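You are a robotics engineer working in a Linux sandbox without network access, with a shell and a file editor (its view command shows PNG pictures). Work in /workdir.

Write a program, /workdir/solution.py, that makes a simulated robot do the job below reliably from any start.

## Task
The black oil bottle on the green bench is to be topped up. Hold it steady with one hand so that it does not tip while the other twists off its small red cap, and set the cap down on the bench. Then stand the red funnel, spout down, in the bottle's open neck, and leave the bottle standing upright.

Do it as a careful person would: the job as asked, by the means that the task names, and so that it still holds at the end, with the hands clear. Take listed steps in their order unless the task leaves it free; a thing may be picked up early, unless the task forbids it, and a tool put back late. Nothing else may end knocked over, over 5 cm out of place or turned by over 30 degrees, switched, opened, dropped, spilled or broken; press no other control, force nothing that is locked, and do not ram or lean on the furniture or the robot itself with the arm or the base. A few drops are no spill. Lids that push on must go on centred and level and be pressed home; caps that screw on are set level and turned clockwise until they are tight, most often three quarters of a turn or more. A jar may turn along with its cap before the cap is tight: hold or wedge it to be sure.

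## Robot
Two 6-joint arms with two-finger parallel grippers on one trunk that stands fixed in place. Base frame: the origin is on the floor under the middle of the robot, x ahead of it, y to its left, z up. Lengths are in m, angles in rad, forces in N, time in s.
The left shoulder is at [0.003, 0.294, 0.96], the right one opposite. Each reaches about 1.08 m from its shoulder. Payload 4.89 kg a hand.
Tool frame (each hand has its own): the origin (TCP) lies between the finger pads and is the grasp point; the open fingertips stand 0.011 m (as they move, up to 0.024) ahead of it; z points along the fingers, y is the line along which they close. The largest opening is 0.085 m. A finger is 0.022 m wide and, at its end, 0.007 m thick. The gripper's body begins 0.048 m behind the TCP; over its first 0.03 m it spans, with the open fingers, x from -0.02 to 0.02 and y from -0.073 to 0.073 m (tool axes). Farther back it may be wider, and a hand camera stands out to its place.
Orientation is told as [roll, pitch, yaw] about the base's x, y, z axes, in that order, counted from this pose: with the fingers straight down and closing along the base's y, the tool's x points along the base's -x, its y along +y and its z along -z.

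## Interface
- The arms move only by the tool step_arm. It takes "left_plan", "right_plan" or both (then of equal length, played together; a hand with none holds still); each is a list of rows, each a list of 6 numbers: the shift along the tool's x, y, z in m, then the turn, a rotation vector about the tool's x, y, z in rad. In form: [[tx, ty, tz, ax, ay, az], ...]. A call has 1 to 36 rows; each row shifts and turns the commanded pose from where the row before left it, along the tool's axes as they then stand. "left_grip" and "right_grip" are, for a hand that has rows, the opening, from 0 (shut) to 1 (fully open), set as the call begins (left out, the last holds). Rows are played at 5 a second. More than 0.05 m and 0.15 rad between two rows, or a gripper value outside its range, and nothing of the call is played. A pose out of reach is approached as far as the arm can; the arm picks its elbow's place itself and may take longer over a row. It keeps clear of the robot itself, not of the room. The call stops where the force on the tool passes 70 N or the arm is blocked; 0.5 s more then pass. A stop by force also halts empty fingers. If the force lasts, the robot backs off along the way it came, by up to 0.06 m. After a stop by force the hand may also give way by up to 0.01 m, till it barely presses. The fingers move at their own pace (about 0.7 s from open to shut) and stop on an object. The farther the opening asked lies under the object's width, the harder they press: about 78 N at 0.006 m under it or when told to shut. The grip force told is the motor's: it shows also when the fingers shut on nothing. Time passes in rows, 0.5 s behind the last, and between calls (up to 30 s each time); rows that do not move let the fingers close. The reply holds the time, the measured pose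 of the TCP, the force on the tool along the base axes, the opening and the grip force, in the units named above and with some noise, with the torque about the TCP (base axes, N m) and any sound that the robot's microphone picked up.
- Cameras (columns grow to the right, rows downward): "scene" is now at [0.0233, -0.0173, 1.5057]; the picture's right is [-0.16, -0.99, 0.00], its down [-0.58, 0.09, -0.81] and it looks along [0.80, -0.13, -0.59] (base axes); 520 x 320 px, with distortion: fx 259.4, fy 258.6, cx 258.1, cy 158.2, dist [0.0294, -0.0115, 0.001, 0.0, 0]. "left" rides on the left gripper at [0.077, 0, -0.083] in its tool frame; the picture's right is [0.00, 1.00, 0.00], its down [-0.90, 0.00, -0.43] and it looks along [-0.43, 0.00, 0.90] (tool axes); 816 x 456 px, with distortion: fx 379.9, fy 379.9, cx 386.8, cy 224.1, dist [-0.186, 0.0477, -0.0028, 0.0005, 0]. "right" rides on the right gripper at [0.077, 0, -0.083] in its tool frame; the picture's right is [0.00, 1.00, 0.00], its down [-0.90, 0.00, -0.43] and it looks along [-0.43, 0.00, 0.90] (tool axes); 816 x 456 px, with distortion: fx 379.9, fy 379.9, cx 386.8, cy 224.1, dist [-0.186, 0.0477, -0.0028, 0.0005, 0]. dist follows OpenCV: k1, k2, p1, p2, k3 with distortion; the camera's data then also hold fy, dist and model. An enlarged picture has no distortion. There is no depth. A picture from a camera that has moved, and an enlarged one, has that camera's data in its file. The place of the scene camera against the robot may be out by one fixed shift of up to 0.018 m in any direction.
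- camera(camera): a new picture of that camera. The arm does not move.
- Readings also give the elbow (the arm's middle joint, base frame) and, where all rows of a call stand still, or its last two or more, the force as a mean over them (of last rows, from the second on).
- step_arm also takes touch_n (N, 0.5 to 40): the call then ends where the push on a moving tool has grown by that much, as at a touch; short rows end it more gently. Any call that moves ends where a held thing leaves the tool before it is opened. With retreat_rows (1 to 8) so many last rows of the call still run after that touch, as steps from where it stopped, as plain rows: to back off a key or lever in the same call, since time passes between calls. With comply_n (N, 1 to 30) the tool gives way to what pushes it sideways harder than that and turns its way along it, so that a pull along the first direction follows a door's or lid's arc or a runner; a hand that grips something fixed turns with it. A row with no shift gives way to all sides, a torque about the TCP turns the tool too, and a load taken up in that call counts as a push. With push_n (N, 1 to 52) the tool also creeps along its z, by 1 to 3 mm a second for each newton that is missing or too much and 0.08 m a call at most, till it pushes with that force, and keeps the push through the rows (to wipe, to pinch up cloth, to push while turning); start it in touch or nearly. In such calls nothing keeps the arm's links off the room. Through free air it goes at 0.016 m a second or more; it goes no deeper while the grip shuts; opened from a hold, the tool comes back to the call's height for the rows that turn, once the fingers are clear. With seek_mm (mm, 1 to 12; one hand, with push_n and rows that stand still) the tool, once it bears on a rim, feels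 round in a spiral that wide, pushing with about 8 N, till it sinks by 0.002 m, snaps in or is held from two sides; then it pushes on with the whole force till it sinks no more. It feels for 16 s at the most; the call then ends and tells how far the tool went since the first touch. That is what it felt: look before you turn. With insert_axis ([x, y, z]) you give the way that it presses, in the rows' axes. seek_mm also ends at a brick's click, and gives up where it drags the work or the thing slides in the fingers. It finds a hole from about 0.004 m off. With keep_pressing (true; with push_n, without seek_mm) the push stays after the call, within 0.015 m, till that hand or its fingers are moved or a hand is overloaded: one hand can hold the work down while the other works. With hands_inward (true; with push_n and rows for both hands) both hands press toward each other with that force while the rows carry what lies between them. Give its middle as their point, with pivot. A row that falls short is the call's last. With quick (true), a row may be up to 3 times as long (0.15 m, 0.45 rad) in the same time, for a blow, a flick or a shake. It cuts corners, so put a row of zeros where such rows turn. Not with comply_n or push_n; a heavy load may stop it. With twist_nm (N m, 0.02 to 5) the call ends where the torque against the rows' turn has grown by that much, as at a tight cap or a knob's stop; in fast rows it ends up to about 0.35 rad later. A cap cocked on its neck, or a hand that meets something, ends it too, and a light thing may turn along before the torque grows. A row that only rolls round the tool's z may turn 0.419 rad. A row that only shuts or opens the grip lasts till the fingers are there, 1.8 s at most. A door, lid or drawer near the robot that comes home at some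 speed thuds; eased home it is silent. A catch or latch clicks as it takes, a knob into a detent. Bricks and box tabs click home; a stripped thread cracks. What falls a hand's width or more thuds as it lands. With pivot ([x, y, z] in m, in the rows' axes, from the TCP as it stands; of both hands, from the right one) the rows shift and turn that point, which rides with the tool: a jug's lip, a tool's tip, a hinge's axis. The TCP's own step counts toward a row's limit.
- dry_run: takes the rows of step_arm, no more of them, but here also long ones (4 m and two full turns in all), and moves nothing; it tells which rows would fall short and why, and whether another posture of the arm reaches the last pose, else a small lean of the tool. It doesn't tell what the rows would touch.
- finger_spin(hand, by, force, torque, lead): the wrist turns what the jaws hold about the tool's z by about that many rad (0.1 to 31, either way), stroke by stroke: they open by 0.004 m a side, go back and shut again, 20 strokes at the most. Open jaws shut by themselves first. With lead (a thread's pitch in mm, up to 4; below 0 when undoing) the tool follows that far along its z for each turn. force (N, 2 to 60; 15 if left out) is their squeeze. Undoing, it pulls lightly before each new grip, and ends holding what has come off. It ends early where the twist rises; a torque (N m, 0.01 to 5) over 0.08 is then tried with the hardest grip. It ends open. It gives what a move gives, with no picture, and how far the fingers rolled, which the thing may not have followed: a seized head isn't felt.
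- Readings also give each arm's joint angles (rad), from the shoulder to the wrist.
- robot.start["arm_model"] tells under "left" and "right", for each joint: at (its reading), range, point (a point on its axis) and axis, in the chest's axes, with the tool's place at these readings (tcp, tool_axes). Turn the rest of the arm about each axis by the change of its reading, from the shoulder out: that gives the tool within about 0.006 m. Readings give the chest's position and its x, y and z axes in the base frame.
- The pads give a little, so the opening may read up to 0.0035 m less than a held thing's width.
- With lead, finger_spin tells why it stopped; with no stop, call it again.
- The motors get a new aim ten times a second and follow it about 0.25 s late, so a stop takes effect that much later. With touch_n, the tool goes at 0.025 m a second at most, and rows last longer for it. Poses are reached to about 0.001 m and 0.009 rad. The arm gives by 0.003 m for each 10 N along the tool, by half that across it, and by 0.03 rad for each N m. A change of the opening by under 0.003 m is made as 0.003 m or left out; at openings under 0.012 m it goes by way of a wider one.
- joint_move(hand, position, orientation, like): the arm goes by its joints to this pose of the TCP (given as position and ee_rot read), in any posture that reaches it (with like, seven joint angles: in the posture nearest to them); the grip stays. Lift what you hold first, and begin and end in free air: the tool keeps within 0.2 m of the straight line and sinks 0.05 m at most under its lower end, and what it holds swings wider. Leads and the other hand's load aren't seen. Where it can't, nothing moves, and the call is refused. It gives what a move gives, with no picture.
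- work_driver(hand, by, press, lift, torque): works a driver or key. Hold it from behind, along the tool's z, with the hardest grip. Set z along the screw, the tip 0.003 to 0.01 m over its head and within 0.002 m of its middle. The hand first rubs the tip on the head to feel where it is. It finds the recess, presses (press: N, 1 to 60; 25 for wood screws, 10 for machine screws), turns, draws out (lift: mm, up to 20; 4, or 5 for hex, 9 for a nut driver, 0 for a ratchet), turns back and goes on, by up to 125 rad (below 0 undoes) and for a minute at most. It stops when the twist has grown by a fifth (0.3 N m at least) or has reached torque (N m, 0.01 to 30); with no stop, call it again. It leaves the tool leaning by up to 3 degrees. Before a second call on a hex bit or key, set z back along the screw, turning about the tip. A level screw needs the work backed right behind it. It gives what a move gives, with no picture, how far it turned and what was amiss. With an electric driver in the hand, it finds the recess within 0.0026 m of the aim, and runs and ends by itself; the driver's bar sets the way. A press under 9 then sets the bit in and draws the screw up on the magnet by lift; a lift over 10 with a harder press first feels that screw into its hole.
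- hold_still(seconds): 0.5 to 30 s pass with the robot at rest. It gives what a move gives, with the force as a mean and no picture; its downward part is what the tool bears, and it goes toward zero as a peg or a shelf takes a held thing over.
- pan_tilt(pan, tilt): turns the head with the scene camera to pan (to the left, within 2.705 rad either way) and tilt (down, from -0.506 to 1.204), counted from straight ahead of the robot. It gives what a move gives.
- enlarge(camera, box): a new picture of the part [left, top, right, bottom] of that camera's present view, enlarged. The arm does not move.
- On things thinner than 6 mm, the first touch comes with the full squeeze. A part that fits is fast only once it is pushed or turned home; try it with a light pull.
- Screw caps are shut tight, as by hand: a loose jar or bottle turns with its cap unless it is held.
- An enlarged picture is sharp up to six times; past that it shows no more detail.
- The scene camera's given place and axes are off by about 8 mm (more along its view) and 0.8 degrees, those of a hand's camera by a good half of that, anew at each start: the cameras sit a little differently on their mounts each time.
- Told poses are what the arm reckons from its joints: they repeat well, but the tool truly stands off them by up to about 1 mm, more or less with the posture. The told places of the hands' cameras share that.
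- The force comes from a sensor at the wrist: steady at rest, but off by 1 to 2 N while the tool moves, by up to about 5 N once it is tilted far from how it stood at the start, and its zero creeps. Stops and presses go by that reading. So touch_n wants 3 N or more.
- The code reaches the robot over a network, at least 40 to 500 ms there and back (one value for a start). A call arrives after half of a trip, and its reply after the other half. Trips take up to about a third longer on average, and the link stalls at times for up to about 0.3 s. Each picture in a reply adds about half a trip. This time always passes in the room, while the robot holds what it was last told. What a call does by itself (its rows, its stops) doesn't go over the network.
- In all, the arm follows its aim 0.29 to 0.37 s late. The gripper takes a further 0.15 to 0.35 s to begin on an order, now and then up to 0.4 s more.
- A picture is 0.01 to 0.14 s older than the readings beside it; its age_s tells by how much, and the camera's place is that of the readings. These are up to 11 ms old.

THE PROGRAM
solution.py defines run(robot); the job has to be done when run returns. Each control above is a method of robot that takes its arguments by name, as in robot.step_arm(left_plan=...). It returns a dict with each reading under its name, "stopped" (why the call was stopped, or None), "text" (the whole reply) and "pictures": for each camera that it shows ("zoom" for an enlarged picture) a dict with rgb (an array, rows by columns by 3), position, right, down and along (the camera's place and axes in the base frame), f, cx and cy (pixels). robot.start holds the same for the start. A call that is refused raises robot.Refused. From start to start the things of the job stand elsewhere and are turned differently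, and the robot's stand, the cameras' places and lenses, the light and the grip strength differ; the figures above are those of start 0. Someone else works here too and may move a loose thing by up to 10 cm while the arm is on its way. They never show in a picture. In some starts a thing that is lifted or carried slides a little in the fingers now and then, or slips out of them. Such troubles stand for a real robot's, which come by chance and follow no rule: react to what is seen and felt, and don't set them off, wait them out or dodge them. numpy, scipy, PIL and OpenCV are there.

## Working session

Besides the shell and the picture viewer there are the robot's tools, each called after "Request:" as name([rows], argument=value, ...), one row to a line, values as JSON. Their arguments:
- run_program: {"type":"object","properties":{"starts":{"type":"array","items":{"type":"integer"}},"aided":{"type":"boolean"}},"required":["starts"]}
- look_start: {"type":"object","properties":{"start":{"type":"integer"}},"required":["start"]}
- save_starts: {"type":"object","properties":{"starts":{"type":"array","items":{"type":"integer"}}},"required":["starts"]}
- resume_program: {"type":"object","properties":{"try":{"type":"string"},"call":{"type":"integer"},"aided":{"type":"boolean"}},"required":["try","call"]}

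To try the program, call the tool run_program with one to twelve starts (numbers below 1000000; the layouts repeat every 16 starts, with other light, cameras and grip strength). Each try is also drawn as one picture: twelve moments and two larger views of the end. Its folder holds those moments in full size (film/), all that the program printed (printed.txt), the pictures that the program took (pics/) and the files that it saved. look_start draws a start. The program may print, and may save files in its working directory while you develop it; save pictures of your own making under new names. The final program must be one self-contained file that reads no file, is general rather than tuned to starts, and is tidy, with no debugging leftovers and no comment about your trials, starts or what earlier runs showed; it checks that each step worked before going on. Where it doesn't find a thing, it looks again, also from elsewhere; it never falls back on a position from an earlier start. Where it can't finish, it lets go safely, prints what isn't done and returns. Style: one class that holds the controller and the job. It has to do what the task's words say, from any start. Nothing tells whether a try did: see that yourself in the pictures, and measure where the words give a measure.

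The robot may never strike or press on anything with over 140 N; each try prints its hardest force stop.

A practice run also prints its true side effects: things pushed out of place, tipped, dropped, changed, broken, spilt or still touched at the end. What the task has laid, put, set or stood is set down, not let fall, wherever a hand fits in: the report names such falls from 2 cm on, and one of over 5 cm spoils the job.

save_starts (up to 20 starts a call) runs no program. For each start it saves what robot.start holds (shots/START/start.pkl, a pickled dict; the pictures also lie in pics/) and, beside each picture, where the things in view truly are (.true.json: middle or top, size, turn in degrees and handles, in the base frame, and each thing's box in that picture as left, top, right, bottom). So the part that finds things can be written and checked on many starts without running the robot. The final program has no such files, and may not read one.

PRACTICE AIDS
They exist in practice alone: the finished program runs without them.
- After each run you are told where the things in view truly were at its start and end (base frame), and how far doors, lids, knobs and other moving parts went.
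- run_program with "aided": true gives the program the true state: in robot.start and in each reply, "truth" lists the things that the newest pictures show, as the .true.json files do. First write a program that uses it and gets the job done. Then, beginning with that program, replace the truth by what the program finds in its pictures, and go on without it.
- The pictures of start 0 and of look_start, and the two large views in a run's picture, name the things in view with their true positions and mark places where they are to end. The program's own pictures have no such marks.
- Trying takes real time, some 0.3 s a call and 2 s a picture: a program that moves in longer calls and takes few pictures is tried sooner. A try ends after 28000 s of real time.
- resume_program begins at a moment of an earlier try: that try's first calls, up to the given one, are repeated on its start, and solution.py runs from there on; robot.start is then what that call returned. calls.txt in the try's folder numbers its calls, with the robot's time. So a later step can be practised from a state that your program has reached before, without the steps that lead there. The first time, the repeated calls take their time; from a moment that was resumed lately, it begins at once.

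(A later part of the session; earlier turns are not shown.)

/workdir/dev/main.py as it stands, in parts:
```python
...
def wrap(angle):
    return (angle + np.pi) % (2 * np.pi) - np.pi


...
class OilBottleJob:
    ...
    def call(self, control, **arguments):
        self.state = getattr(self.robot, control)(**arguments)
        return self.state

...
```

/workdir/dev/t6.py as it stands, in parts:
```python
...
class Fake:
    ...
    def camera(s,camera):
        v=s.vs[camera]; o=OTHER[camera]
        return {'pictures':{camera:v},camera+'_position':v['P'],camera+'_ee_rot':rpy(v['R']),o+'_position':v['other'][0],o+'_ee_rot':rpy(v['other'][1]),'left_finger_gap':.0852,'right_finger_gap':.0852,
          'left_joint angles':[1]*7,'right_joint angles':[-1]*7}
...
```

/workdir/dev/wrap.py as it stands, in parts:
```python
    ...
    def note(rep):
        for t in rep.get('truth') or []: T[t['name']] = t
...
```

```bash
cd /workdir && sed -n 480,1000p dev/main.py
```

```text
        return self.move(grip.hand, compose(thing, grip.pose), step=0.005)

    def squeeze(self, hand, width):
        self.set_gap(hand, width + 0.005)
        self.set_gap(hand, width - 0.009)
        return self.holds(hand, width)

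    def holds(self, hand, width):
        return abs(self.gap(hand) - width) < 0.007 and self.state[hand + "_grasp_force"] > 5

    def put_down(self, hand, room):
        """Set the load on a free part of the bench; False if it left the hand before."""
        load, landed = self.load[hand], False
        if self.gap(hand) > 0.006:
            spot = self.plan_put_down(hand, room)
            if self.travel(hand, raised(spot, 0.03), step=0.035):
                self.move(hand, raised(spot, -0.02), step=0.004, touch_n=4)
                landed = self.gap(hand) > 0.006
            if not landed and self.gap(hand) > 0.006:
                raise RuntimeError("the way to the bench is blocked")
        if landed and load.shape is CAP:
            self.cap = standing(*self.pose(hand).p[:2])
        self.load[hand] = None
        self.set_gap(hand, self.gap(hand) + 0.008)
        self.withdraw(hand)
        return landed

    def withdraw(self, hand):
        """Open the hand and draw it back from what it is near."""
        if self.gap(hand) < OPEN - 0.003:
            self.set_gap(hand, OPEN)
        here = self.pose(hand)
        back = here.R[:, 2] * [1, 1, here.R[2, 2] < 0]
        if self.clearance(hand, here, self.obstacles()) < 0.06:
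            self.move(hand, frame(here.p - 0.11 * back, here.R), step=0.02)

    # ---- Planning ----

    def lookout(self, hand, offset=(0.0, 0.0, 0.0)):
        """A pose from which the hand's camera overlooks the bench."""
        side = 1 if hand == "left" else -1
        place = (np.array([0.45, 0.25, 1.4]) + offset) * [1, side, 1]
        return self.camera_pose(hand, place, -0.1 * side, 0.75 if self.posture(hand) > 0 else 0.92)

    def camera_pose(self, hand, place, heading, dip):
        if self.posture(hand) > 0:
            R = aim(heading, dip + CAMERA_TILT, np.pi)
        else:
            R = aim(heading, dip - CAMERA_TILT)
        return frame(place - R @ CAMERA_PLACE, R)

    def watch_neck(self, insertion):
        """Put the left camera where it sees the neck and the right hand from the side."""
        across = np.arctan2(insertion.R[1, 2], insertion.R[0, 2]) - np.pi / 2
        for turn, dip in itertools.product((0.0, 0.2, 0.4, 0.6, 0.8), (0.65, 0.5)):
            place = self.bottle.p + 0.25 * UP - 0.29 * aim(across + turn, dip)[:, 2]
            pose = self.camera_pose("left", place, across + turn, dip)
            if self.reaches("left", pose):
                self.travel("left", pose)
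                return
        raise RuntimeError("the neck can't be watched")

    def bottle_grips(self):
        """Grips in the bottle's frame: those that steady it first, then those that move it."""
        kinds = [("right", 0.0, 0.0, 0.02, 0.1)]
        kinds += [("left", dip, np.pi, 0.03, 0.118) for dip in (0.7, 0.5, 0.9)]
        kinds += [("right", dip, 0.0, 0.035, 0.115) for dip in (0.3, 0.55)]
        for (hand, dip, roll, short, height), end in itertools.product(kinds, (0.0, np.pi)):
            pose = frame(yaw(end) @ [-short, 0.0, height], aim(end, dip, roll))
            yield SimpleNamespace(hand=hand, pose=pose, width=BOTTLE_WIDTH, steadies=dip == 0)
        for heading in np.arange(12) * np.pi / 6:
            pose = frame((CAP_SEAT + 0.014) * UP, aim(heading, 0.5, np.pi))
            yield SimpleNamespace(hand="left", pose=pose, width=CAP_WIDTH, steadies=False)

    def bottle_path(self, shift, step=0.015):
        """The bottle's poses along a shift (x, y, turn)."""
        count = int(np.ceil(max(np.hypot(*shift[:2]) / step, abs(shift[2]) / (5 * step), 1)))
        return [frame(self.bottle.p + [x, y, 0.0], yaw(turn) @ self.bottle.R)
                for x, y, turn in np.linspace(np.zeros(3), shift, count + 1)[1:]]

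    def plan_bottle(self):
        """A grip, and the least shift (None if none is needed) that makes the job possible."""
        funnel = surface(placed(FUNNEL, self.funnel))
        grips = [grip for grip in self.bottle_grips()
                 if self.can_grip(grip.hand, compose(self.bottle, grip.pose), funnel)]
        holds = [grip for grip in self.bottle_grips() if grip.steadies]
        for grip in grips:
            if grip.steadies and self.workable(self.bottle, grip, funnel, FULL_STRETCH - 0.005):
                return grip, None
        offsets = [(x, y) for x in np.arange(-15, 8) * 0.02 for y in np.arange(-15, 20) * 0.02
                   if self.cap_in_reach(self.bottle.p + [x, y, 0.0], EASY_STRETCH)
                   and self.room_at(self.bottle.p + [x, y, 0.0]) > 0.05]
        shifts = sorted(((x, y, turn) for x, y in offsets for turn in np.arange(-12, 13) * 0.22),
                        key=lambda shift: np.hypot(*shift[:2]) + 0.06 * abs(shift[2]))
        for grip in grips:
            for shift in shifts:
                path = self.bottle_path(shift, step=0.05)
                if (self.reaches(grip.hand, compose(path[-1], grip.pose), EASY_STRETCH)
                        and any(self.workable(path[-1], hold, funnel, EASY_STRETCH)
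                                for hold in ([grip] if grip.steadies else holds))
                        and self.can_carry(grip, path, funnel)):
                    return grip, shift
        raise RuntimeError("the bottle can't be brought to where both hands reach it")

    def cap_in_reach(self, foot, stretch):
        above = frame(foot + (CAP_SEAT + CAP_HEIGHT + 0.04) * UP, FINGERS_DOWN)
        return solve_arm("left", above, 1).stretch < stretch

    def workable(self, bottle, hold, funnel, stretch):
        """Whether a bottle standing so can be held, opened and given the funnel."""
        return (self.cap_in_reach(bottle.p, stretch)
                and distance(bottle.p, self.funnel.p) > 0.17
                and self.can_grip("right", compose(bottle, hold.pose), funnel, stretch)
                and self.plan_insertion(bottle, inverse(self.spout_grip(0.0)),
                                        stretch=stretch, margin=0.016) is not None)

    def can_grip(self, hand, pose, obstacles, stretch=FULL_STRETCH):
        """Whether the open hand can come to the pose along its fingers."""
        return all(self.reaches(hand, drawn_back(pose, back), stretch)
                   and self.clearance(hand, drawn_back(pose, back), obstacles) > 0.018
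                   for back in (0.0, 0.065, 0.13))

    def can_carry(self, grip, path, funnel):
        def room(bottle):
            return min(self.room_at(bottle.p + along * bottle.R[:, 0]) for along in (-0.03, 0.03))

        poses = [compose(bottle, grip.pose) for bottle in path]
        return (room(path[-1]) > 0.065
                and min(map(room, path)) > min(0.045, room(self.bottle) - 0.005)
                and self.passable(grip.hand, [compose(self.bottle, grip.pose)] + poses)
                and all(self.clearance(grip.hand, pose, funnel) > 0.018 for pose in poses))

    @staticmethod
    def spout_grip(heading):
        """A grip on the spout, in the funnel's frame, with the camera on the tip's side."""
        R = aim(heading, 0.1)
        return frame(SPOUT_GRIP * UP - 0.008 * R[:, 2], R)

    def plan_funnel_grip(self):
        obstacles = self.obstacles(funnel=False)
        options = []
        for heading in np.arange(48) * np.pi / 24:
            grip = self.spout_grip(heading)
            pose = compose(self.funnel, grip)
            if self.can_grip("right", pose, obstacles):
                bend = solve_arm("right", pose, self.posture("right")).joints[5]
                room = min(self.clearance("right", pose, obstacles), 0.1)
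                options.append((abs(abs(bend) - np.pi / 2) - 15 * room, grip))
        if not options:
            raise RuntimeError("the funnel's spout is out of reach")
        return SimpleNamespace(hand="right", pose=min(options, key=lambda option: option[0])[1])

    def plan_insertion(self, bottle, in_hand, former=None, stretch=FULL_STRETCH, margin=0.006):
        """The tool pose that has the funnel's tip in the neck, or None if there is none."""
        axis = in_hand.R[:, 2]
        tip = in_hand.p + FUNNEL_HEIGHT * axis
        depth = min(tip[0] - 0.017, 0.03)
        if depth < 0.01:
            return None
        body = BOTTLE_POINTS @ bottle.R.T + bottle.p
        upright = np.arctan2(axis[2], axis[0])
        best, least = None, np.inf
        headings = np.arange(-3, 16) * 0.1
        for heading, (lean, twist) in itertools.product(headings, (
                (0.0, 0.0), (0.0, 0.06), (0.0, -0.06), (0.0, 0.12), (0.0, -0.12), (0.12, 0.12),
                (0.12, -0.12))):
            R = aim(heading, upright + lean, np.pi + twist)
            cost = np.hypot(lean, twist)
            if former is not None:
                cost += 0.5 * np.linalg.norm(rotation_vector(former.R.T @ R))
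            pose = frame(bottle.p + (NECK_TOP - depth) * UP - R @ tip, R)
            if cost < least and all(self.reaches("right", stop, stretch) for stop in (
                    pose, raised(pose, 0.04), drawn_back(raised(pose, 0.04), 0.08))):
                room = self.clearance("right", pose, body, HAND_BOXES)
                cost += 10 * max(0.025 - room, 0)
                if room > margin and cost < least:
                    best, least = pose, cost
        return best

    def plan_put_down(self, hand, room):
        rest, obstacles = self.load[hand].rest, self.obstacles()
        offsets = sorted(itertools.product(np.arange(-15, 16) * 0.02, repeat=2),
                         key=lambda offset: np.hypot(*offset))
        for x, y in offsets:
            spot = frame(rest.p + [x, y, 0.0], rest.R)
            if (self.room_at(spot.p) > room and (hand == "right" or y > 0.1)
                    and all(self.reaches(hand, raised(spot, height), EASY_STRETCH)
                            and self.clearance(hand, raised(spot, height), obstacles) > 0.05
                            for height in (0.0, 0.11))):
                return spot
        raise RuntimeError("there is no free place on the bench")

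    def reaches(self, hand, pose, stretch=FULL_STRETCH):
        arm = solve_arm(hand, pose, self.posture(hand))
        pitch, bend, roll = arm.joints[4:]
        return (0.25 < arm.stretch < stretch and -1.1 < pitch < 4.7 and 0.3 < abs(bend) < 2.85
                and abs(roll) < ROLL_LIMIT and arm.wrist[2] > BENCH + 0.1)

    def passable(self, hand, poses):
        """Whether the arm can run through the poses without its wrist having to jump."""
        joints = [solve_arm(hand, pose, self.posture(hand)).joints for pose in poses]
        return (all(self.reaches(hand, pose, FULL_STRETCH + 0.005) for pose in poses[1:])
                and np.abs(np.diff(joints, axis=0)).max() < 1.0)

    def obstacles(self, funnel=True):
        things = [(self.bottle_shape, self.bottle), (CAP, self.cap),
                  (FUNNEL, self.funnel if funnel else None)]
        return np.vstack([np.zeros((1, 3))] + [surface(placed(shape, pose))
                                               for shape, pose in things if pose is not None])

    def clearance(self, hand, pose, points, boxes=None):
        """Distance of the hand (open, unless boxes are given) and its wrist from the points."""
        if boxes is None:
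            boxes = np.concatenate([HAND_BOXES, finger_boxes(OPEN)])
        local = ((points - pose.p) @ pose.R)[:, None]
        outside = np.maximum(np.maximum(boxes[:, 0] - local, local - boxes[:, 1]), 0)
        wrist = solve_arm(hand, pose, self.posture(hand)).wrist
        lowest = pose.p[2] + np.minimum(*(HAND_BOXES * pose.R[2]).swapaxes(0, 1)).sum(1).min()
        return min(np.sqrt((outside ** 2).sum(2).min()),
                   np.linalg.norm(points - wrist, axis=1).min() - 0.075,
                   np.inf if lowest > BENCH + 0.015 else 0.0)

    def room_at(self, point):
        """Radius of the bare bench around a point."""
        row, column = np.searchsorted(BENCH_X, point[0]), np.searchsorted(BENCH_Y, point[1])
        return self.room[min(row, len(BENCH_X) - 1), min(column, len(BENCH_Y) - 1)]

    # ---- Moving ----

    def call(self, control, **arguments):
        self.state = getattr(self.robot, control)(**arguments)
        return self.state

    def pose(self, hand):
        turn = Rotation.from_euler("xyz", self.state[hand + "_ee_rot"]).as_matrix()
        return frame(self.state[hand + "_position"], turn @ FINGERS_DOWN)

    def gap(self, hand):
        return self.state[hand + "_finger_gap"]

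    def posture(self, hand):
        return 1 if self.state[hand + "_joint angles"][5] > 0 else -1

    def hand_boxes(self, hand):
        return np.concatenate([HAND_BOXES, finger_boxes(self.gap(hand))])

    def set_gap(self, hand, gap):
        self.call("step_arm", **{hand + "_plan": [[0.0] * 6],
                                 hand + "_grip": float(np.clip(gap / OPEN, 0, 1))})

    def follow(self, hand, poses, **options):
        """Run through closely spaced poses; False if the hand stopped short of the last."""
        rows = [[*(a.R.T @ (b.p - a.p)), *rotation_vector(a.R.T @ b.R)]
                for a, b in zip([self.pose(hand)] + poses, poses)]
        for first in range(0, len(rows), 36):
            plan = np.array(rows[first:first + 36]).tolist()
            if self.call("step_arm", **{hand + "_plan": plan}, **options)["stopped"]:
                return False
        miss = compose(inverse(poses[-1]), self.pose(hand))
        return np.linalg.norm(miss.p) < 0.012 and np.linalg.norm(rotation_vector(miss.R)) < 0.08

    def move(self, hand, goal, step=0.04, **options):
        return self.follow(hand, between(self.pose(hand), goal, step, 0.1), **options)

    def travel(self, hand, goal, step=0.045):
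        """Go to a pose by the first of several ways that keeps clear of everything known."""
        start, load = self.pose(hand), self.load[hand]
        boxes = self.hand_boxes(hand)
        if load:
            points = surface(placed(load.shape, load.pose))
            boxes = np.concatenate([boxes, [[points.min(0), points.max(0)]]])
        obstacles = np.vstack([self.obstacles()] + [box_points(box, self.pose(OTHER[hand]), 4)
                                                    for box in self.hand_boxes(OTHER[hand])])
        needed = min(0.03, *(0.7 * self.clearance(hand, end, obstacles, boxes)
                             for end in (start, goal)))
        for via in self.detours(start, goal):
            stops = [start, *via, goal]
            path = [pose for a, b in zip(stops, stops[1:]) for pose in self.leg(hand, a, b, step)]
            if self.passable(hand, [start] + path) and all(
                    self.clearance(hand, pose, obstacles, boxes) >= needed for pose in path):
                return self.follow(hand, path)
        raise RuntimeError(f"the {hand} hand has no clear way")

    @staticmethod
    def detours(start, goal):
        """Lists of stops on the way: none, above the goal or the start, nearer to the robot."""
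        yield []
        for nearer, rise in itertools.product((0.0, 0.1, 0.2), (0.0, 0.08, 0.16, 0.26)):
            height = max(start.p[2], goal.p[2]) + rise
            first, last = (frame([end.p[0] - nearer, end.p[1], height], end.R)
                           for end in (start, goal))
            yield from ([last], [first], [first, last])

    def leg(self, hand, start, end, step):
        """A straight way on which the last joint turns evenly, and so keeps within its range."""
        def roll(pose):
            return solve_arm(hand, pose, self.posture(hand)).joints[6]

        coarse = [start] + between(start, end, step, 0.12)
        rolls = np.linspace(roll(start), roll(end), len(coarse))
        sense = 1 if hand == "left" else -1
        coarse = [frame(pose.p, pose.R @ yaw(sense * (roll(pose) - wanted)))
                  for pose, wanted in zip(coarse, rolls)]
        return [pose for a, b in zip(coarse, coarse[1:]) for pose in between(a, b, 0.049, 0.135)]

    def set_posture(self, hand, posture):
        """Flip the wrist, in front of the robot, while the fingers point toward its middle."""
        if self.posture(hand) == posture:
            return
        side = 1 if hand == "left" else -1
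        wrist = np.array([0.4, 0.42 * side, 1.36])
        inward = side * (np.arcsin(WRIST_OFFSET / (wrist[0] - ARM_BASE[0])) - np.pi / 2)
        sides = {}
        for sign in (1, -1):
            R = aim(inward, 0.5 * sign, side * np.pi / 2)
            sides[sign] = frame(wrist + TOOL_LENGTH * R[:, 2], R)
        self.travel(hand, sides[-posture])
        goal = sides[posture]
        with warnings.catch_warnings():
            warnings.simplefilter("ignore")
            angles = Rotation.from_matrix(goal.R @ FINGERS_DOWN).as_euler("xyz")
        self.call("joint_move", hand=hand, position=goal.p.tolist(), orientation=angles.tolist(),
                  like=np.array(solve_arm(hand, goal, posture).joints).tolist())
        if self.posture(hand) != posture:
            raise RuntimeError(f"the {hand} wrist did not flip")

    # ---- Seeing ----

    def picture(self, hand):
        return self.call("camera", camera=hand)["pictures"][hand]

    @staticmethod
    def undistorted(picture):
        """The picture as a pinhole camera would see it, with room for its corners."""
        size, margin = np.array(picture["rgb"].shape[1::-1]), np.array([90, 40])
        centre = np.array([picture["cx"], picture["cy"]])
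        lens, pinhole = (np.array([[picture["f"], 0, c[0]], [0, fy, c[1]], [0, 0, 1]]) for fy, c in (
            (picture.get("fy", picture["f"]), centre), (picture["f"], centre + margin)))
        source = cv2.initUndistortRectifyMap(lens, np.array(picture.get("dist", [0.0] * 5), float),
                                             None, pinhole, (size + 2 * margin).tolist(),
                                             cv2.CV_32FC2)[0]
        return SimpleNamespace(
            rgb=sample(cv2.GaussianBlur(picture["rgb"].astype(np.float32), (0, 0), 0.7), source),
            seen=((source >= 0) & (source <= size - 1)).all(axis=2).astype(np.uint8),
            origin=np.array(picture["position"]), focal=picture["f"], centre=centre + margin,
            axes=np.array([picture["right"], picture["down"], picture["along"]]))

    def calibrate(self, hand, pictures):
        """Find how far a hand camera sits off its told place, from the edges of the open pads."""
        views = [self.undistorted(picture) for picture in pictures]
        view, pose = views[-1], self.pose(hand)
        shade = np.mean([np.log(each.rgb.mean(axis=2) + 25) for each in views], axis=0)
        pad = PAD_EDGES + [[0, self.gap(hand) / 2, 0]] * np.array([[1], [1], [0]])
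        start, end, side = (np.concatenate([pad, pad * [1, -1, 1]]) @ pose.R.T).swapaxes(0, 1)
        edges = np.linspace(start, end, 14, axis=1) + pose.p
        pixels = project(view, edges)
        across = (pixels[:, -1:] - pixels[:, :1])[..., ::-1] * [-1, 1]
        across *= np.sign(np.sum(across * (project(view, edges + side[:, None]) - pixels), axis=2,
                                 keepdims=True)[:, :1]) / np.linalg.norm(across, axis=2)[..., None]

        def sharpness(offset, image, width):
            at = project(view, edges - pose.R @ offset)
            rise = sample(image, at + width * across) - sample(image, at - width * across)
            return np.tanh(rise / 0.35).mean()

        blurred = cv2.GaussianBlur(shade, (0, 0), 2.4)
        grid = itertools.product(np.arange(-9, 10) * 0.0015, np.arange(-12, 13) * 0.001,
                                 np.arange(-11, 12) * 0.0015)
        rough = max(grid, key=lambda offset: sharpness(offset, blurred, 2.5))
        offset = climb(lambda offset: sharpness(offset, shade, 1.3), rough, [0.0007] * 3)
        if sharpness(offset, shade, 1.3) > 0.35:
            self.mount[hand] = offset

    def look(self, *hands):
        return [self.view(hand) for hand in hands]

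    def view(self, hand):
        """A new picture, sorted into colours, with the robot's own hands blanked out."""
        view = self.undistorted(self.picture(hand))
        view.origin += self.pose(hand).R @ self.mount[hand]
        r, g, b = cv2.split(view.rgb)
        bench = (g > r + 25) & (g > b + 8) & (view.seen > 0)
        level = np.median(g[bench]) if bench.mean() > 0.02 else 145.0
        green = ramp(g - r, 0.08 * level, 0.2 * level) * ramp(g - b, -0.03 * level, 0.04 * level)
        red = ramp((r - g) / (r + g + 20), 0.03, 0.2) * ramp(r - g, 0.08 * level, 0.16 * level)
        black = ramp(view.rgb.max(axis=2), 0.62 * level, 0.35 * level) * (1 - green) * (1 - red)
        glare = (g > 1.1 * level) & (g > r) & (g > b)
        view.colours = {"red": red, "black": black, "bench": np.maximum(green, glare)}
        view.evidence = {"red": ((1.3 * red - 0.3 - 0.7 * green) * view.seen).astype(np.float32),
                         "black": ((black - green - 0.3 * red) * view.seen).astype(np.float32)}
        for box in finger_boxes(self.gap(hand)):
            blank(view, box_points(box, self.pose(hand)))
        for box in self.hand_boxes(OTHER[hand]):
            blank(view, box_points(box, self.pose(OTHER[hand])))
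        return view

    def survey(self):
        """Find the bottle, the funnel and the bare bench, if need be from several places."""
        for offset in ((0, 0, 0), (0.05, 0.17, -0.05), (0.07, -0.07, -0.06), (-0.05, 0.1, 0.05)):
            for hand in HANDS:
                if distance(self.lookout(hand, offset).p, self.pose(hand).p) > 0.02:
                    self.travel(hand, self.lookout(hand, offset))
            views = self.look(*HANDS)
            bottle = self.find_bottle(views)
            self.bottle = bottle or self.bottle
            funnel = bottle and self.find_funnel(views)
            if funnel:
                self.funnel = funnel
                self.map_bench(views)
                return
        raise RuntimeError(f"the {'funnel' if bottle else 'bottle'} is not to be seen")

    def find_bottle(self, views):
        probes = [("black", 0.02), ("black", 0.13), ("black", 0.16), ("black", 0.18),
                  (self.bottle_shape[-1][0], 0.215)]
        fits = [fit(views, self.bottle_shape, standing,
                    [(x, y, heading) for heading in np.arange(4) * np.pi / 4], [0.01, 0.01, 0.3])
                for x, y in likely_places(views, probes, 3)]
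        return max((pose for pose in fits if pose.contrast > 0.35),
                   key=lambda pose: pose.contrast, default=None)

    def track_bottle(self, views):
        """Update the bottle's pose; None if it no longer stands about where it was."""
        heading = np.arctan2(self.bottle.R[1, 0], self.bottle.R[0, 0])
        bottle = fit(views, self.bottle_shape, standing, [(*self.bottle.p[:2], heading)],
                     [0.006, 0.006, 0.1])
        if bottle.contrast < 0.35:
            return None
        self.bottle = bottle
        return bottle

    def find_funnel(self, views):
        """The funnel's pose: standing on its rim, or sitting in the neck."""
        for view, (_, piece) in itertools.product(views, placed(self.bottle_shape, self.bottle)):
            blank(view, piece)
        probes = [("red", height) for height in (0.02, 0.04, 0.06)]
        fits = [fit(views, FUNNEL, standing, [place], [0.015, 0.015])
                for place in likely_places(views, probes, 10)]
        if self.bottle_shape is OPEN_BOTTLE:
            seat = frame(self.bottle.p + (NECK_TOP + 0.06) * UP, FINGERS_DOWN)
            fits.append(self.fit_freely(views, seat))
        return max((pose for pose in fits if pose.contrast > 0.7),
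                   key=lambda pose: pose.contrast, default=None)

    @staticmethod
    def fit_freely(views, near):
        def pose_of(x, y, z, nod, lean):
            return frame(near.p + [x, y, z], near.R @ rotation([nod, lean, 0.0]))

        return fit(views, FUNNEL, pose_of, [np.zeros(5)], [0.008] * 3 + [0.12] * 2)

    def track_funnel(self, views):
        """Update the place of the funnel on the bench; None if it is no longer about there."""
        near = self.funnel
        funnel = fit(views, FUNNEL, lambda x, y: frame(near.p + [x, y, 0.0], near.R), [(0, 0)],
                     [0.006, 0.006])
        if funnel.contrast < 0.6:
            return None
        self.funnel = funnel
        return funnel

    def track_funnel_in_hand(self):
        """Update the bottle's pose and how the funnel sits between the pads."""
        if self.gap("right") < 0.006:
            return False
        views = self.look(*HANDS)
        tool, load = self.pose("right"), self.load["right"]

        def pose_of(x, z, turn):
            return compose(tool, compose(frame([x, 0.0, z], rotation([0.0, turn, 0.0])), load.pose))

        funnel = fit(views, FUNNEL, pose_of, [(0, 0, 0), (0, -0.02, 0)], [0.006, 0.006, 0.12])
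        load.pose = compose(inverse(tool), funnel)
        return funnel.contrast > 0.6 and self.track_bottle(views[:1]) is not None

    def map_bench(self, views):
        """For each point of the bench, the distance to its edge or to the nearest thing on it."""
        x, y = np.meshgrid(BENCH_X, BENCH_Y, indexing="ij")
        points = np.dstack([x, y, np.full_like(x, BENCH)])
        seen = np.array([sample(view.seen, project(view, points)) > 0 for view in views])
        green = np.array([sample(view.colours["bench"].astype(np.float32),
                                 project(view, points)) > 0.5 for view in views])
        under_bottle = np.hypot(x - self.bottle.p[0], y - self.bottle.p[1]) < 0.08
        bare = (seen & green).any(axis=0) | (under_bottle & ~seen.any(axis=0))
        bare = cv2.medianBlur(bare.astype(np.uint8), 5)
        bare[[0, -1]] = bare[:, [0, -1]] = 0
        self.room = cv2.distanceTransform(bare, cv2.DIST_L2, 5) * (BENCH_X[1] - BENCH_X[0])


def run(robot):
    OilBottleJob(robot).run()
```

```bash
cd /workdir && cat dev/wrap.py && ls dev runs
```

```text
# ---------------- practice wrapper (not part of the final program) ----------------
import pickle, time, traceback
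np.set_printoptions(precision=3, suppress=True, linewidth=170)
def run(robot):
    J = OilBottleJob(robot); T = {}; log = open('log.txt', 'w'); depth = [0]; n = [0]; kept = []
    def say(*a): print(f"{n[0]:3d} {J.state['t']:6.1f}", ' ' * depth[0], *a, file=log, flush=True)
    def note(rep):
        for t in rep.get('truth') or []: T[t['name']] = t
    note(robot.start); call = J.call
    def logged_call(control, **k):
        rep = call(control, **k); n[0] += 1; note(rep)
        h = k.get('hand') or k.get('camera') or ('left' if 'left_plan' in k else 'right')
        if control == 'camera':
            kept.append(dict(call=n[0], hand=h, state={a: b for a, b in rep.items() if a != 'text'}, truth=dict(T)))
        elif rep['stopped'] or h + '_grip' in k or control != 'step_arm' or 'touch_n' in k:
            say('.', control, h, f"grip {k[h + '_grip'] * 85:.0f}" if h + '_grip' in k else '', np.array(rep[h + '_position']), 'gap', rep[h + '_finger_gap'], rep[h + '_grasp_force'], 'F', rep[h + '_ft_force'], rep['stopped'] or '', tr())
        return rep
    J.call = logged_call
    def tr():
        return ' '.join(f"{k[:3]}{T[k]['centre']}t{T[k]['tilt']}".replace(' ', '') for k in ('way oil bottle', 'lid', 'funnel') if k in T)
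    def err(name, pose):
        if pose is None: return 'None'
        out = f"{pose.p} c={getattr(pose, 'contrast', 0):.2f}"
        if name in T:
            t = T[name]
            if name == 'way oil bottle':
                out += f" err {np.round((pose.p[:2] - t['centre'][:2]) * 1e3, 1)} yaw {(np.degrees(np.arctan2(pose.R[1, 0], pose.R[0, 0])) - t['yaw'] + 90) % 180 - 90:.1f}"
            else:
                e = pose.R.T @ (np.array(t['centre']) - pose.p) - [0, 0, .0625]
                out += f" err radial {np.hypot(*e[:2]) * 1e3 - 10:.1f} axial {e[2] * 1e3:.1f} tilt {np.degrees(np.arccos(np.clip(pose.R[2, 2], -1, 1))):.0f}/{t['tilt']}"
        return out
    def short(x):
        if isinstance(x, SimpleNamespace) and hasattr(x, 'p'): return f"{x.p} hd {np.degrees(np.arctan2(x.R[1, 2], x.R[0, 2])):.0f} dip {np.degrees(np.arcsin(np.clip(-x.R[2, 2], -1, 1))):.0f}"
        if isinstance(x, SimpleNamespace) and hasattr(x, 'hand'): return f"{x.hand} {short(x.pose)}"
        if isinstance(x, tuple): return '(' + ', '.join(map(short, x)) + ')'
        if isinstance(x, float): return f"{x:.3f}"
        return str(x)[:60] if not isinstance(x, list) and not callable(x) else '..'
    def trace(name, show=None, enter=False):
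        f = getattr(J, name, None)
        if f is None: return
        def g(*a, **k):
            if enter: say(name, *map(short, a))
            depth[0] += 1; t = time.process_time()
            try: r = f(*a, **k)
            except Exception as e:
                say(name, 'RAISED', repr(e), *map(short, a)); raise
            finally: depth[0] -= 1
            s = show(r, a) if show else short(r) if r is not None else ''
            if s: say(name, '->', s)
            return r
        setattr(J, name, g)
    for m in 'prepare hold_bottle twist_cap_off set_cap_down seat_funnel survey carry_bottle pick_funnel pick_cap insert_funnel put_down let_go close_in set_posture'.split(): trace(m, enter=True)
    for m in 'plan_bottle plan_funnel_grip plan_put_down spout_in_neck'.split(): trace(m)
    trace('travel', lambda r, a: f"{r} {a[0]} {short(a[1])} q {np.array(J.state[a[0] + '_joint angles']).round(2)}")
    trace('follow', lambda r, a: '' if r else f"SHORT {a[0]} by {(J.pose(a[0]).p - a[1][-1].p) * 1e3} rot {np.linalg.norm(rotation_vector(J.pose(a[0]).R.T @ a[1][-1].R)):.2f}")
    trace('calibrate', lambda r, a: f"{a[0]} {J.mount[a[0]] * 1e3}")
    for m in ('find_bottle', 'track_bottle'): trace(m, lambda r, a: err('way oil bottle', r))
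    for m in ('find_funnel', 'track_funnel'): trace(m, lambda r, a: err('funnel', r))
    trace('find_cap', lambda r, a: f"{r and r.p} {r and r.contrast} {tr()}")
    trace('centre_on_cap', lambda r, a: f"{J.bottle.p} {tr()}")
    trace('track_funnel_in_hand', lambda r, a: f"{r} " + (f"tip {(J.load['right'].pose.p + .125 * J.load['right'].pose.R[:, 2]) * 1e3} " + err('funnel', compose(J.pose('right'), J.load['right'].pose)) if J.load['right'] else ''))
    try: J.run()
    except Exception: say(traceback.format_exc()); raise
    finally:
        say('END', tr()); pickle.dump(dict(kept=kept, mount=J.mount), open('views.pkl', 'wb'))
dev:
bench_edge.py
cal.pkl
cal.py
data1.pkl
e1.py
e2.py
e3.py
e4.py
e5.py
e6.py
fing.py
lib.py
main.py
prof.py
scenes.pkl
see.py
sheet.py
t0.py
t1.py
t2.py
t3.py
t4.py
t5.py
t6.py
t7.py
t8.py
t9.py
t_kin.py
wrap.py

runs:
002_start1
003_start1
004_start1
005_start1
006_start1
007_start1
008_start0
008_start1
008_start2
009_start1
009_start11
009_start13
009_start14
009_start15
009_start3
009_start4
009_start5
009_start6
009_start7
009_start8
009_start9
010_start1
010_start11
010_start14
010_start17
010_start21
010_start27
010_start30
010_start5
011_start1
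011_start11
011_start14
011_start30
011_start5
012_start1
012_start11
012_start14
012_start30
012_start5
013_start32
013_start33
013_start34
013_start35
013_start36
013_start37
013_start38
013_start39
013_start40
013_start41
013_start42
013_start43
014_start44
014_start45
014_start46
014_start47
014_start48
014_start49
014_start50
014_start51
014_start52
014_start53
014_start54
014_start55
015_start0
016_start0
```

```bash
cd /workdir && python3 - <<'E'
import re
s=open('dev/main.py').read()
s=s.replace('''        return self.call("camera", camera=hand)["pictures"][hand]''','''        return self.robot.camera(camera=hand)["pictures"][hand]''')
open('dev/main.py','w').write(s)
w=open('dev/wrap.py').read()
w=w.replace('''        h = k.get('hand') or k.get('camera') or ('left' if 'left_plan' in k else 'right')
        if control == 'camera':
            kept.append(dict(call=n[0], hand=h, state={a: b for a, b in rep.items() if a != 'text'}, truth=dict(T)))
        elif rep''','''        h = k.get('hand') or ('left' if 'left_plan' in k else 'right')
        if rep''')
w=w.replace('''    J.call = logged_call
''','''    J.call = logged_call
    def picture(h):
        rep = robot.camera(camera=h); n[0] += 1; note(rep)
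        kept.append(dict(call=n[0], hand=h, state={a: b for a, b in J.state.items() if a not in ('text', 'pictures', 'truth')}, picture=rep['pictures'][h], truth=dict(T)))
        return rep['pictures'][h]
    J.picture = picture
''')
open('dev/wrap.py','w').write(w)
E
cat dev/main.py dev/wrap.py > solution.py; python3 -c "import solution"
```

```text
(no output)
```

Request:
run_program(starts=[0], aided=true)

```text
start 0: the program ran to its end; ended at 204 s after 93 calls; force stops 0; side effects: none; picture: runs/017_start0/film.png
truly, at the start (base frame, m): way oil bottle middle [0.859, 0.113, 0.961], turned -140.0 degrees; funnel middle [0.856, -0.252, 0.912], turned 109.0 degrees
truly, at the end (base frame, m): way oil bottle middle [0.799, 0.134, 0.961], turned -138.0 degrees; funnel middle [0.795, 0.125, 1.078], turned -115.0 degrees; lid middle [0.76, 0.295, 0.861], turned 41.0 degrees; drilled adapter plate middle [0.991, 0.08, 0.855], turned -87.0 degrees
Not done: stand the funnel in the neck (the bottle is not to be seen).
```

```bash
cd /workdir && cat runs/017_start0/log.txt | cut -c1-230; ls runs/017_start0/pics | tail -12
```

```text
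  0    0.0  prepare
  1    2.2   travel -> True left [0.552 0.24  1.351] hd -6 dip 68 q [ 0.09 -0.08  0.    1.24  1.53  1.56 -0.01]
  1    2.2   set_posture right -1
  2    5.4    travel -> True right [ 0.484 -0.225  1.244] hd 67 dip 29 q [-0.4  -0.44  0.    1.97  1.53  0.5   0.  ]
  3    7.8    . joint_move right  [ 0.484 -0.225  1.476] gap 0.0853 0.0 F [1.9, -4.5, -0.1]  way[0.859,0.113,0.961]t0 lid[0.859,0.113,1.065]t0 fun[0.856,-0.252,0.912]t0
  4   13.8   travel -> True right [ 0.488 -0.246  1.294] hd 6 dip 27 q [ 0.08 -0.24  0.    1.5  -0.78 -1.56 -0.  ]
  5   13.8   calibrate -> left [-0.516  5.666  0.035]
  6   13.8   calibrate -> right [-6.393  1.645 -1.62 ]
  6   13.8   survey
  8   13.8    find_bottle -> [0.86  0.116 0.85 ] c=0.65 err [1.5 3. ] yaw 0.9
  8   13.8    find_funnel -> [ 0.859 -0.256  0.85 ] c=0.89 err radial -4.7 axial -0.5 tilt 0/0
  8   13.8  hold_bottle
  8   13.8   plan_bottle -> (right [-0.02  0.    0.1 ] hd 0 dip -0, (-0.060, 0.020, 0.000))
  8   13.8   close_in right [-0.02  0.    0.1 ] hd 0 dip -0 .. [0.86  0.116 0.85 ] hd 0 dip -90
  9   23.2    travel -> True right [0.747 0.018 0.95 ] hd 41 dip -0 q [ 0.27  0.65  0.    1.61  0.69 -1.13  0.  ]
 11   23.2    track_bottle -> [0.86  0.116 0.85 ] c=0.78 err [0.6 2.9] yaw 1.8
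 14   26.6    track_bottle -> [0.859 0.115 0.85 ] c=0.77 err [-0.1  2.4] yaw 2.4
 17   29.9    track_bottle -> [0.856 0.113 0.85 ] c=0.81 err [-3.2 -0.2] yaw 3.4
 18   33.0   close_in -> True
 19   34.8   . step_arm right grip 61 [0.841 0.099 0.95 ] gap 0.0613 0.1 F [1.1, -3.4, -0.2]  way[0.859,0.113,0.961]t0 lid[0.859,0.113,1.065]t0 fun[0.856,-0.252,0.912]t0
 20   37.4   . step_arm right grip 47 [0.842 0.099 0.95 ] gap 0.0543 73.1 F [1.7, -4.5, 1.7]  way[0.859,0.115,0.962]t0 lid[0.859,0.115,1.066]t0 fun[0.856,-0.252,0.912]t0
 20   37.4   carry_bottle right (-0.060, 0.020, 0.000)
 23   43.9     . step_arm right  [0.782 0.119 0.95 ] gap 0.0543 72.5 F [1.8, -3.5, -2.8] stopped in row 4 (right hand): the force on the tool changed by as much as was asked; the commanded pose now lies on the row's line, as far a
 23   43.9    follow -> SHORT right by [0.5 0.3 3.7] rot 0.00
 23   43.9   carry_bottle -> True
 24   45.9   . step_arm right grip 68 [0.782 0.119 0.95 ] gap 0.0675 0.0 F [1.1, -4.0, 0.3]  way[0.8,0.134,0.961]t0 lid[0.8,0.134,1.065]t0 fun[0.856,-0.252,0.912]t0
 25   47.6   . step_arm right grip 61 [0.782 0.119 0.95 ] gap 0.0608 0.1 F [1.1, -4.0, 0.1]  way[0.8,0.134,0.961]t0 lid[0.8,0.134,1.065]t0 fun[0.856,-0.252,0.912]t0
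 26   50.0   . step_arm right grip 47 [0.782 0.119 0.95 ] gap 0.0543 73.4 F [0.0, -4.4, 0.1]  way[0.8,0.134,0.962]t0 lid[0.8,0.135,1.066]t0 fun[0.856,-0.252,0.912]t0
 28   50.0   track_bottle -> [0.799 0.137 0.85 ] c=0.79 err [-0.9  2.5] yaw 3.8
 28   50.0  twist_cap_off
 29   54.7   travel -> True left [0.799 0.137 1.117] hd -21 dip 90 q [ 0.2   0.78  0.    0.55  1.32  1.57 -0.17]
 30   54.7   centre_on_cap -> [0.8   0.136 0.85 ] way[0.8,0.134,0.962]t0 lid[0.8,0.134,1.066]t0 fun[0.856,-0.252,0.912]t0
 31   58.1    . step_arm left  [0.8   0.136 1.077] gap 0.0853 0.1 F [0.1, -0.3, 0.3]  way[0.8,0.134,0.962]t0 lid[0.8,0.134,1.066]t0 fun[0.856,-0.252,0.912]t0
 32   58.1   centre_on_cap -> [0.8   0.135 0.85 ] way[0.8,0.134,0.962]t0 lid[0.8,0.134,1.066]t0 fun[0.856,-0.252,0.912]t0
 33   60.4    . step_arm left  [0.8   0.134 1.077] gap 0.0853 0.1 F [0.4, 0.1, 0.1]  way[0.8,0.134,0.962]t0 lid[0.8,0.134,1.066]t0 fun[0.856,-0.252,0.912]t0
 34   87.2   . finger_spin left  [0.799 0.135 1.085] gap 0.0397 77.6 F [0.1, -0.2, -0.3] it has come off its thread and is still held way[0.799,0.134,0.962]t0 lid[0.799,0.134,1.073]t0 fun[0.856,-0.252,0.912]t0
 35   89.8    . step_arm left  [0.799 0.134 1.12 ] gap 0.0397 77.8 F [0.3, -0.1, -0.3]  way[0.799,0.134,0.962]t0 lid[0.799,0.134,1.108]t0 fun[0.856,-0.252,0.912]t0
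 35   89.8  set_cap_down
 35   89.8   put_down left
 35   89.8    plan_put_down -> [0.76  0.295 0.873] hd -21 dip 90
 36   97.4    travel -> True left [0.76  0.295 0.903] hd -21 dip 90 q [-0.01  0.61  0.    1.39  1.99  1.57 -0.38]
 37  100.5     . step_arm left  [0.761 0.295 0.874] gap 0.0397 77.8 F [-0.2, -0.3, 1.4] stopped in row 10 (left hand): the force on the tool changed by as much as was asked; the commanded pose now lies on the row's line, as far al
 37  100.5    follow -> SHORT left by [ 0.325  0.497 20.   ] rot 0.00
 38  102.2    . step_arm left grip 48 [0.761 0.295 0.874] gap 0.0481 0.0 F [0.1, -0.3, 0.3]  way[0.799,0.134,0.962]t0 lid[0.76,0.295,0.861]t0 fun[0.856,-0.252,0.912]t0
 39  104.2    . step_arm left grip 85 [0.761 0.295 0.874] gap 0.0853 0.1 F [0.2, -0.2, 0.0]  way[0.799,0.134,0.962]t0 lid[0.76,0.295,0.861]t0 fun[0.856,-0.252,0.912]t0
 40  106.6   put_down -> True
 41  108.5   . step_arm right grip 85 [0.781 0.118 0.95 ] gap 0.0853 0.1 F [1.1, -3.7, 0.0]  way[0.799,0.134,0.961]t0 lid[0.76,0.295,0.861]t0 fun[0.856,-0.252,0.912]t0
 42  110.8  seat_funnel
 42  110.8   survey
 43  114.0    travel -> True left [0.552 0.24  1.351] hd -6 dip 68 q [ 0.1  -0.08  0.    1.25  1.54  1.57 -0.01]
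 44  117.6    travel -> True right [ 0.488 -0.246  1.294] hd 6 dip 27 q [ 0.08 -0.24  0.    1.5  -0.79 -1.55 -0.01]
 46  117.6    find_bottle -> [0.8   0.138 0.85 ] c=0.66 err [1.3 4.1] yaw 0.3
 46  117.6    find_funnel -> [ 0.858 -0.255  0.85 ] c=0.88 err radial -6.4 axial -0.5 tilt 0/0
 46  117.6   spout_in_neck -> (0.397, 0.098)
 46  117.6   pick_funnel
 46  117.6    plan_funnel_grip -> right [-0.008  0.     0.09 ] hd 0 dip 6
 46  117.6    close_in right [-0.008  0.     0.09 ] hd 0 dip 6 .. [ 0.858 -0.255  0.85 ] hd 0 dip -90
 47  124.1     travel -> True right [ 0.721 -0.255  0.953] hd 0 dip 6 q [ 0.07  0.39  0.    1.96  0.68 -1.64  0.  ]
 48  124.1     track_funnel -> [ 0.86 -0.26  0.85] c=0.88 err radial -0.9 axial -0.5 tilt 0/0
 50  126.6     track_funnel -> [ 0.86 -0.26  0.85] c=0.86 err radial -1.3 axial -0.5 tilt 0/0
 52  129.2     track_funnel -> [ 0.861 -0.261  0.85 ] c=0.87 err radial -0.1 axial -0.5 tilt 0/0
 53  131.4    close_in -> True
 54  133.6    . step_arm right grip 30 [ 0.853 -0.261  0.94 ] gap 0.0305 0.1 F [0.2, -2.1, 0.1]  way[0.799,0.134,0.961]t0 lid[0.76,0.295,0.861]t0 fun[0.856,-0.252,0.912]t0
 55  135.7    . step_arm right grip 0 [ 0.853 -0.261  0.94 ] gap 0.0181 78.1 F [0.2, -2.3, 0.1]  way[0.799,0.134,0.961]t0 lid[0.76,0.295,0.861]t0 fun[0.856,-0.252,0.913]t0
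 55  135.7   pick_funnel -> True
 55  135.7   insert_funnel
 56  139.5    travel -> True left [0.8   0.262 1.237] hd -90 dip 63 q [-0.12  0.72  0.    0.37  1.03  1.1  -1.7 ]
 58  148.9    travel -> True right [0.714 0.155 1.121] hd -11 dip -6 q [ 0.8   0.89  0.    0.77  0.27 -2.56  2.98]
 60  148.9     track_bottle -> [0.801 0.136 0.85 ] c=0.71 err [1.8 1.9] yaw 0.8
 60  148.9    track_funnel_in_hand -> True tip [39.183  0.     2.524] [0.721 0.156 1.207] c=0.00 err radial 0.5 axial -1.8 tilt 180/179
 61  152.4    travel -> True right [0.795 0.137 1.13 ] hd -11 dip -5 q [ 0.71  1.04  0.    0.46  0.08 -2.48  3.02]
 63  152.4     track_bottle -> [0.8   0.136 0.85 ] c=0.71 err [1.5 1.9] yaw 0.7
 63  152.4    track_funnel_in_hand -> True tip [37.406  0.     1.796] [0.8   0.135 1.217] c=0.00 err radial 0.6 axial -0.7 tilt 180/179
 65  158.3     . step_arm right  [0.795 0.138 1.09 ] gap 0.0181 77.3 F [0.0, -2.3, -0.3]  way[0.799,0.134,0.961]t0 lid[0.76,0.295,0.861]t0 fun[0.796,0.127,1.116]t179
 67  158.3     track_bottle -> [0.801 0.136 0.85 ] c=0.69 err [2.  1.7] yaw 1.8
 67  158.3    track_funnel_in_hand -> True tip [38.613  0.     1.504] [0.801 0.137 1.177] c=0.00 err radial 0.7 axial -1.8 tilt 180/179
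 67  158.3    spout_in_neck -> (0.001, 0.021)
 68  161.7    . step_arm right grip 21 [0.795 0.138 1.09 ] gap 0.0213 0.1 F [-0.1, -2.5, -0.2]  way[0.799,0.134,0.961]t0 lid[0.76,0.295,0.861]t0 fun[0.795,0.127,1.108]t176
 69  163.6    . step_arm right grip 27 [0.795 0.138 1.09 ] gap 0.0273 0.3 F [0.1, -2.7, -0.3]  way[0.799,0.134,0.961]t0 lid[0.76,0.295,0.861]t0 fun[0.794,0.127,1.103]t173
 70  165.3    . step_arm right grip 35 [0.795 0.138 1.09 ] gap 0.0351 0.4 F [0.0, -2.4, -0.2]  way[0.799,0.134,0.961]t0 lid[0.76,0.295,0.861]t0 fun[0.793,0.127,1.098]t172
 71  167.2    . step_arm right grip 45 [0.795 0.138 1.09 ] gap 0.0451 0.6 F [-0.1, -2.5, -0.1]  way[0.799,0.134,0.961]t0 lid[0.76,0.295,0.861]t0 fun[0.791,0.126,1.091]t173
 72  169.0    . step_arm right grip 55 [0.795 0.138 1.089] gap 0.0551 0.1 F [0.0, -2.5, -0.2]  way[0.799,0.134,0.961]t0 lid[0.76,0.295,0.861]t0 fun[0.789,0.126,1.084]t172
 73  170.7    . step_arm right grip 65 [0.795 0.136 1.089] gap 0.0651 0.4 F [-0.4, -2.5, -0.1]  way[0.799,0.134,0.961]t0 lid[0.76,0.295,0.861]t0 fun[0.795,0.125,1.078]t175
 74  172.5    . step_arm right grip 75 [0.795 0.136 1.089] gap 0.0753 0.0 F [-0.5, -2.4, 0.2]  way[0.799,0.134,0.961]t0 lid[0.76,0.295,0.861]t0 fun[0.795,0.125,1.078]t175
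 75  174.4    . step_arm right grip 85 [0.795 0.138 1.089] gap 0.0853 0.0 F [-0.5, -2.6, 0.4]  way[0.799,0.134,0.961]t0 lid[0.76,0.295,0.861]t0 fun[0.795,0.125,1.078]t175
 75  174.4   insert_funnel -> True
 76  176.8   survey
 77  180.6    travel -> True left [0.552 0.24  1.351] hd -6 dip 68 q [ 0.09 -0.09  0.    1.25  1.55  1.57 -0.  ]
 79  184.5     follow -> SHORT right by [ 173.797  353.747 -178.765] rot 2.76
 79  184.5    travel -> False right [ 0.488 -0.246  1.294] hd 6 dip 27 q [ 0.82  0.77  0.    0.95  0.2  -2.68  2.61]
 81  184.5    find_bottle -> None
 82  188.8    travel -> True left [0.602 0.41  1.301] hd -6 dip 68 q [-0.3  -0.09  0.    1.38  1.64  1.43 -0.37]
 83  190.2     follow -> SHORT right by [ 123.897  523.847 -128.765] rot 2.76
 83  190.2    travel -> False right [ 0.538 -0.416  1.244] hd 6 dip 27 q [ 0.82  0.77  0.    0.95  0.2  -2.68  2.61]
 85  190.2    find_bottle -> None
 86  194.8    travel -> True left [0.622 0.17  1.291] hd -6 dip 68 q [0.22 0.1  0.   1.22 1.69 1.62 0.11]
 87  196.2     follow -> SHORT right by [ 104.097  284.047 -118.865] rot 2.76
 87  196.2    travel -> False right [ 0.558 -0.176  1.234] hd 6 dip 27 q [ 0.82  0.77  0.    0.95  0.2  -2.68  2.61]
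 89  196.2    find_bottle -> None
 90  200.7    travel -> True left [0.502 0.34  1.401] hd -6 dip 68 q [-0.19 -0.21  0.    1.2   1.36  1.46 -0.27]
 91  202.1     follow -> SHORT right by [ 224.097  453.847 -228.865] rot 2.76
 91  202.1    travel -> False right [ 0.438 -0.346  1.344] hd 6 dip 27 q [ 0.82  0.77  0.    0.95  0.2  -2.68  2.61]
 93  202.1    find_bottle -> None
 93  202.1    survey RAISED RuntimeError('the bottle is not to be seen')
 93  202.1   seat_funnel RAISED RuntimeError('the bottle is not to be seen')
 93  202.1  let_go
 93  202.1  END way[0.799,0.134,0.961]t0 lid[0.76,0.295,0.861]t0 fun[0.795,0.125,1.078]t175
106_left.json
106_left.png
107_right.json
107_right.png
110_left.json
110_left.png
111_right.json
111_right.png
115_left.json
115_left.png
116_right.json
116_right.png
```

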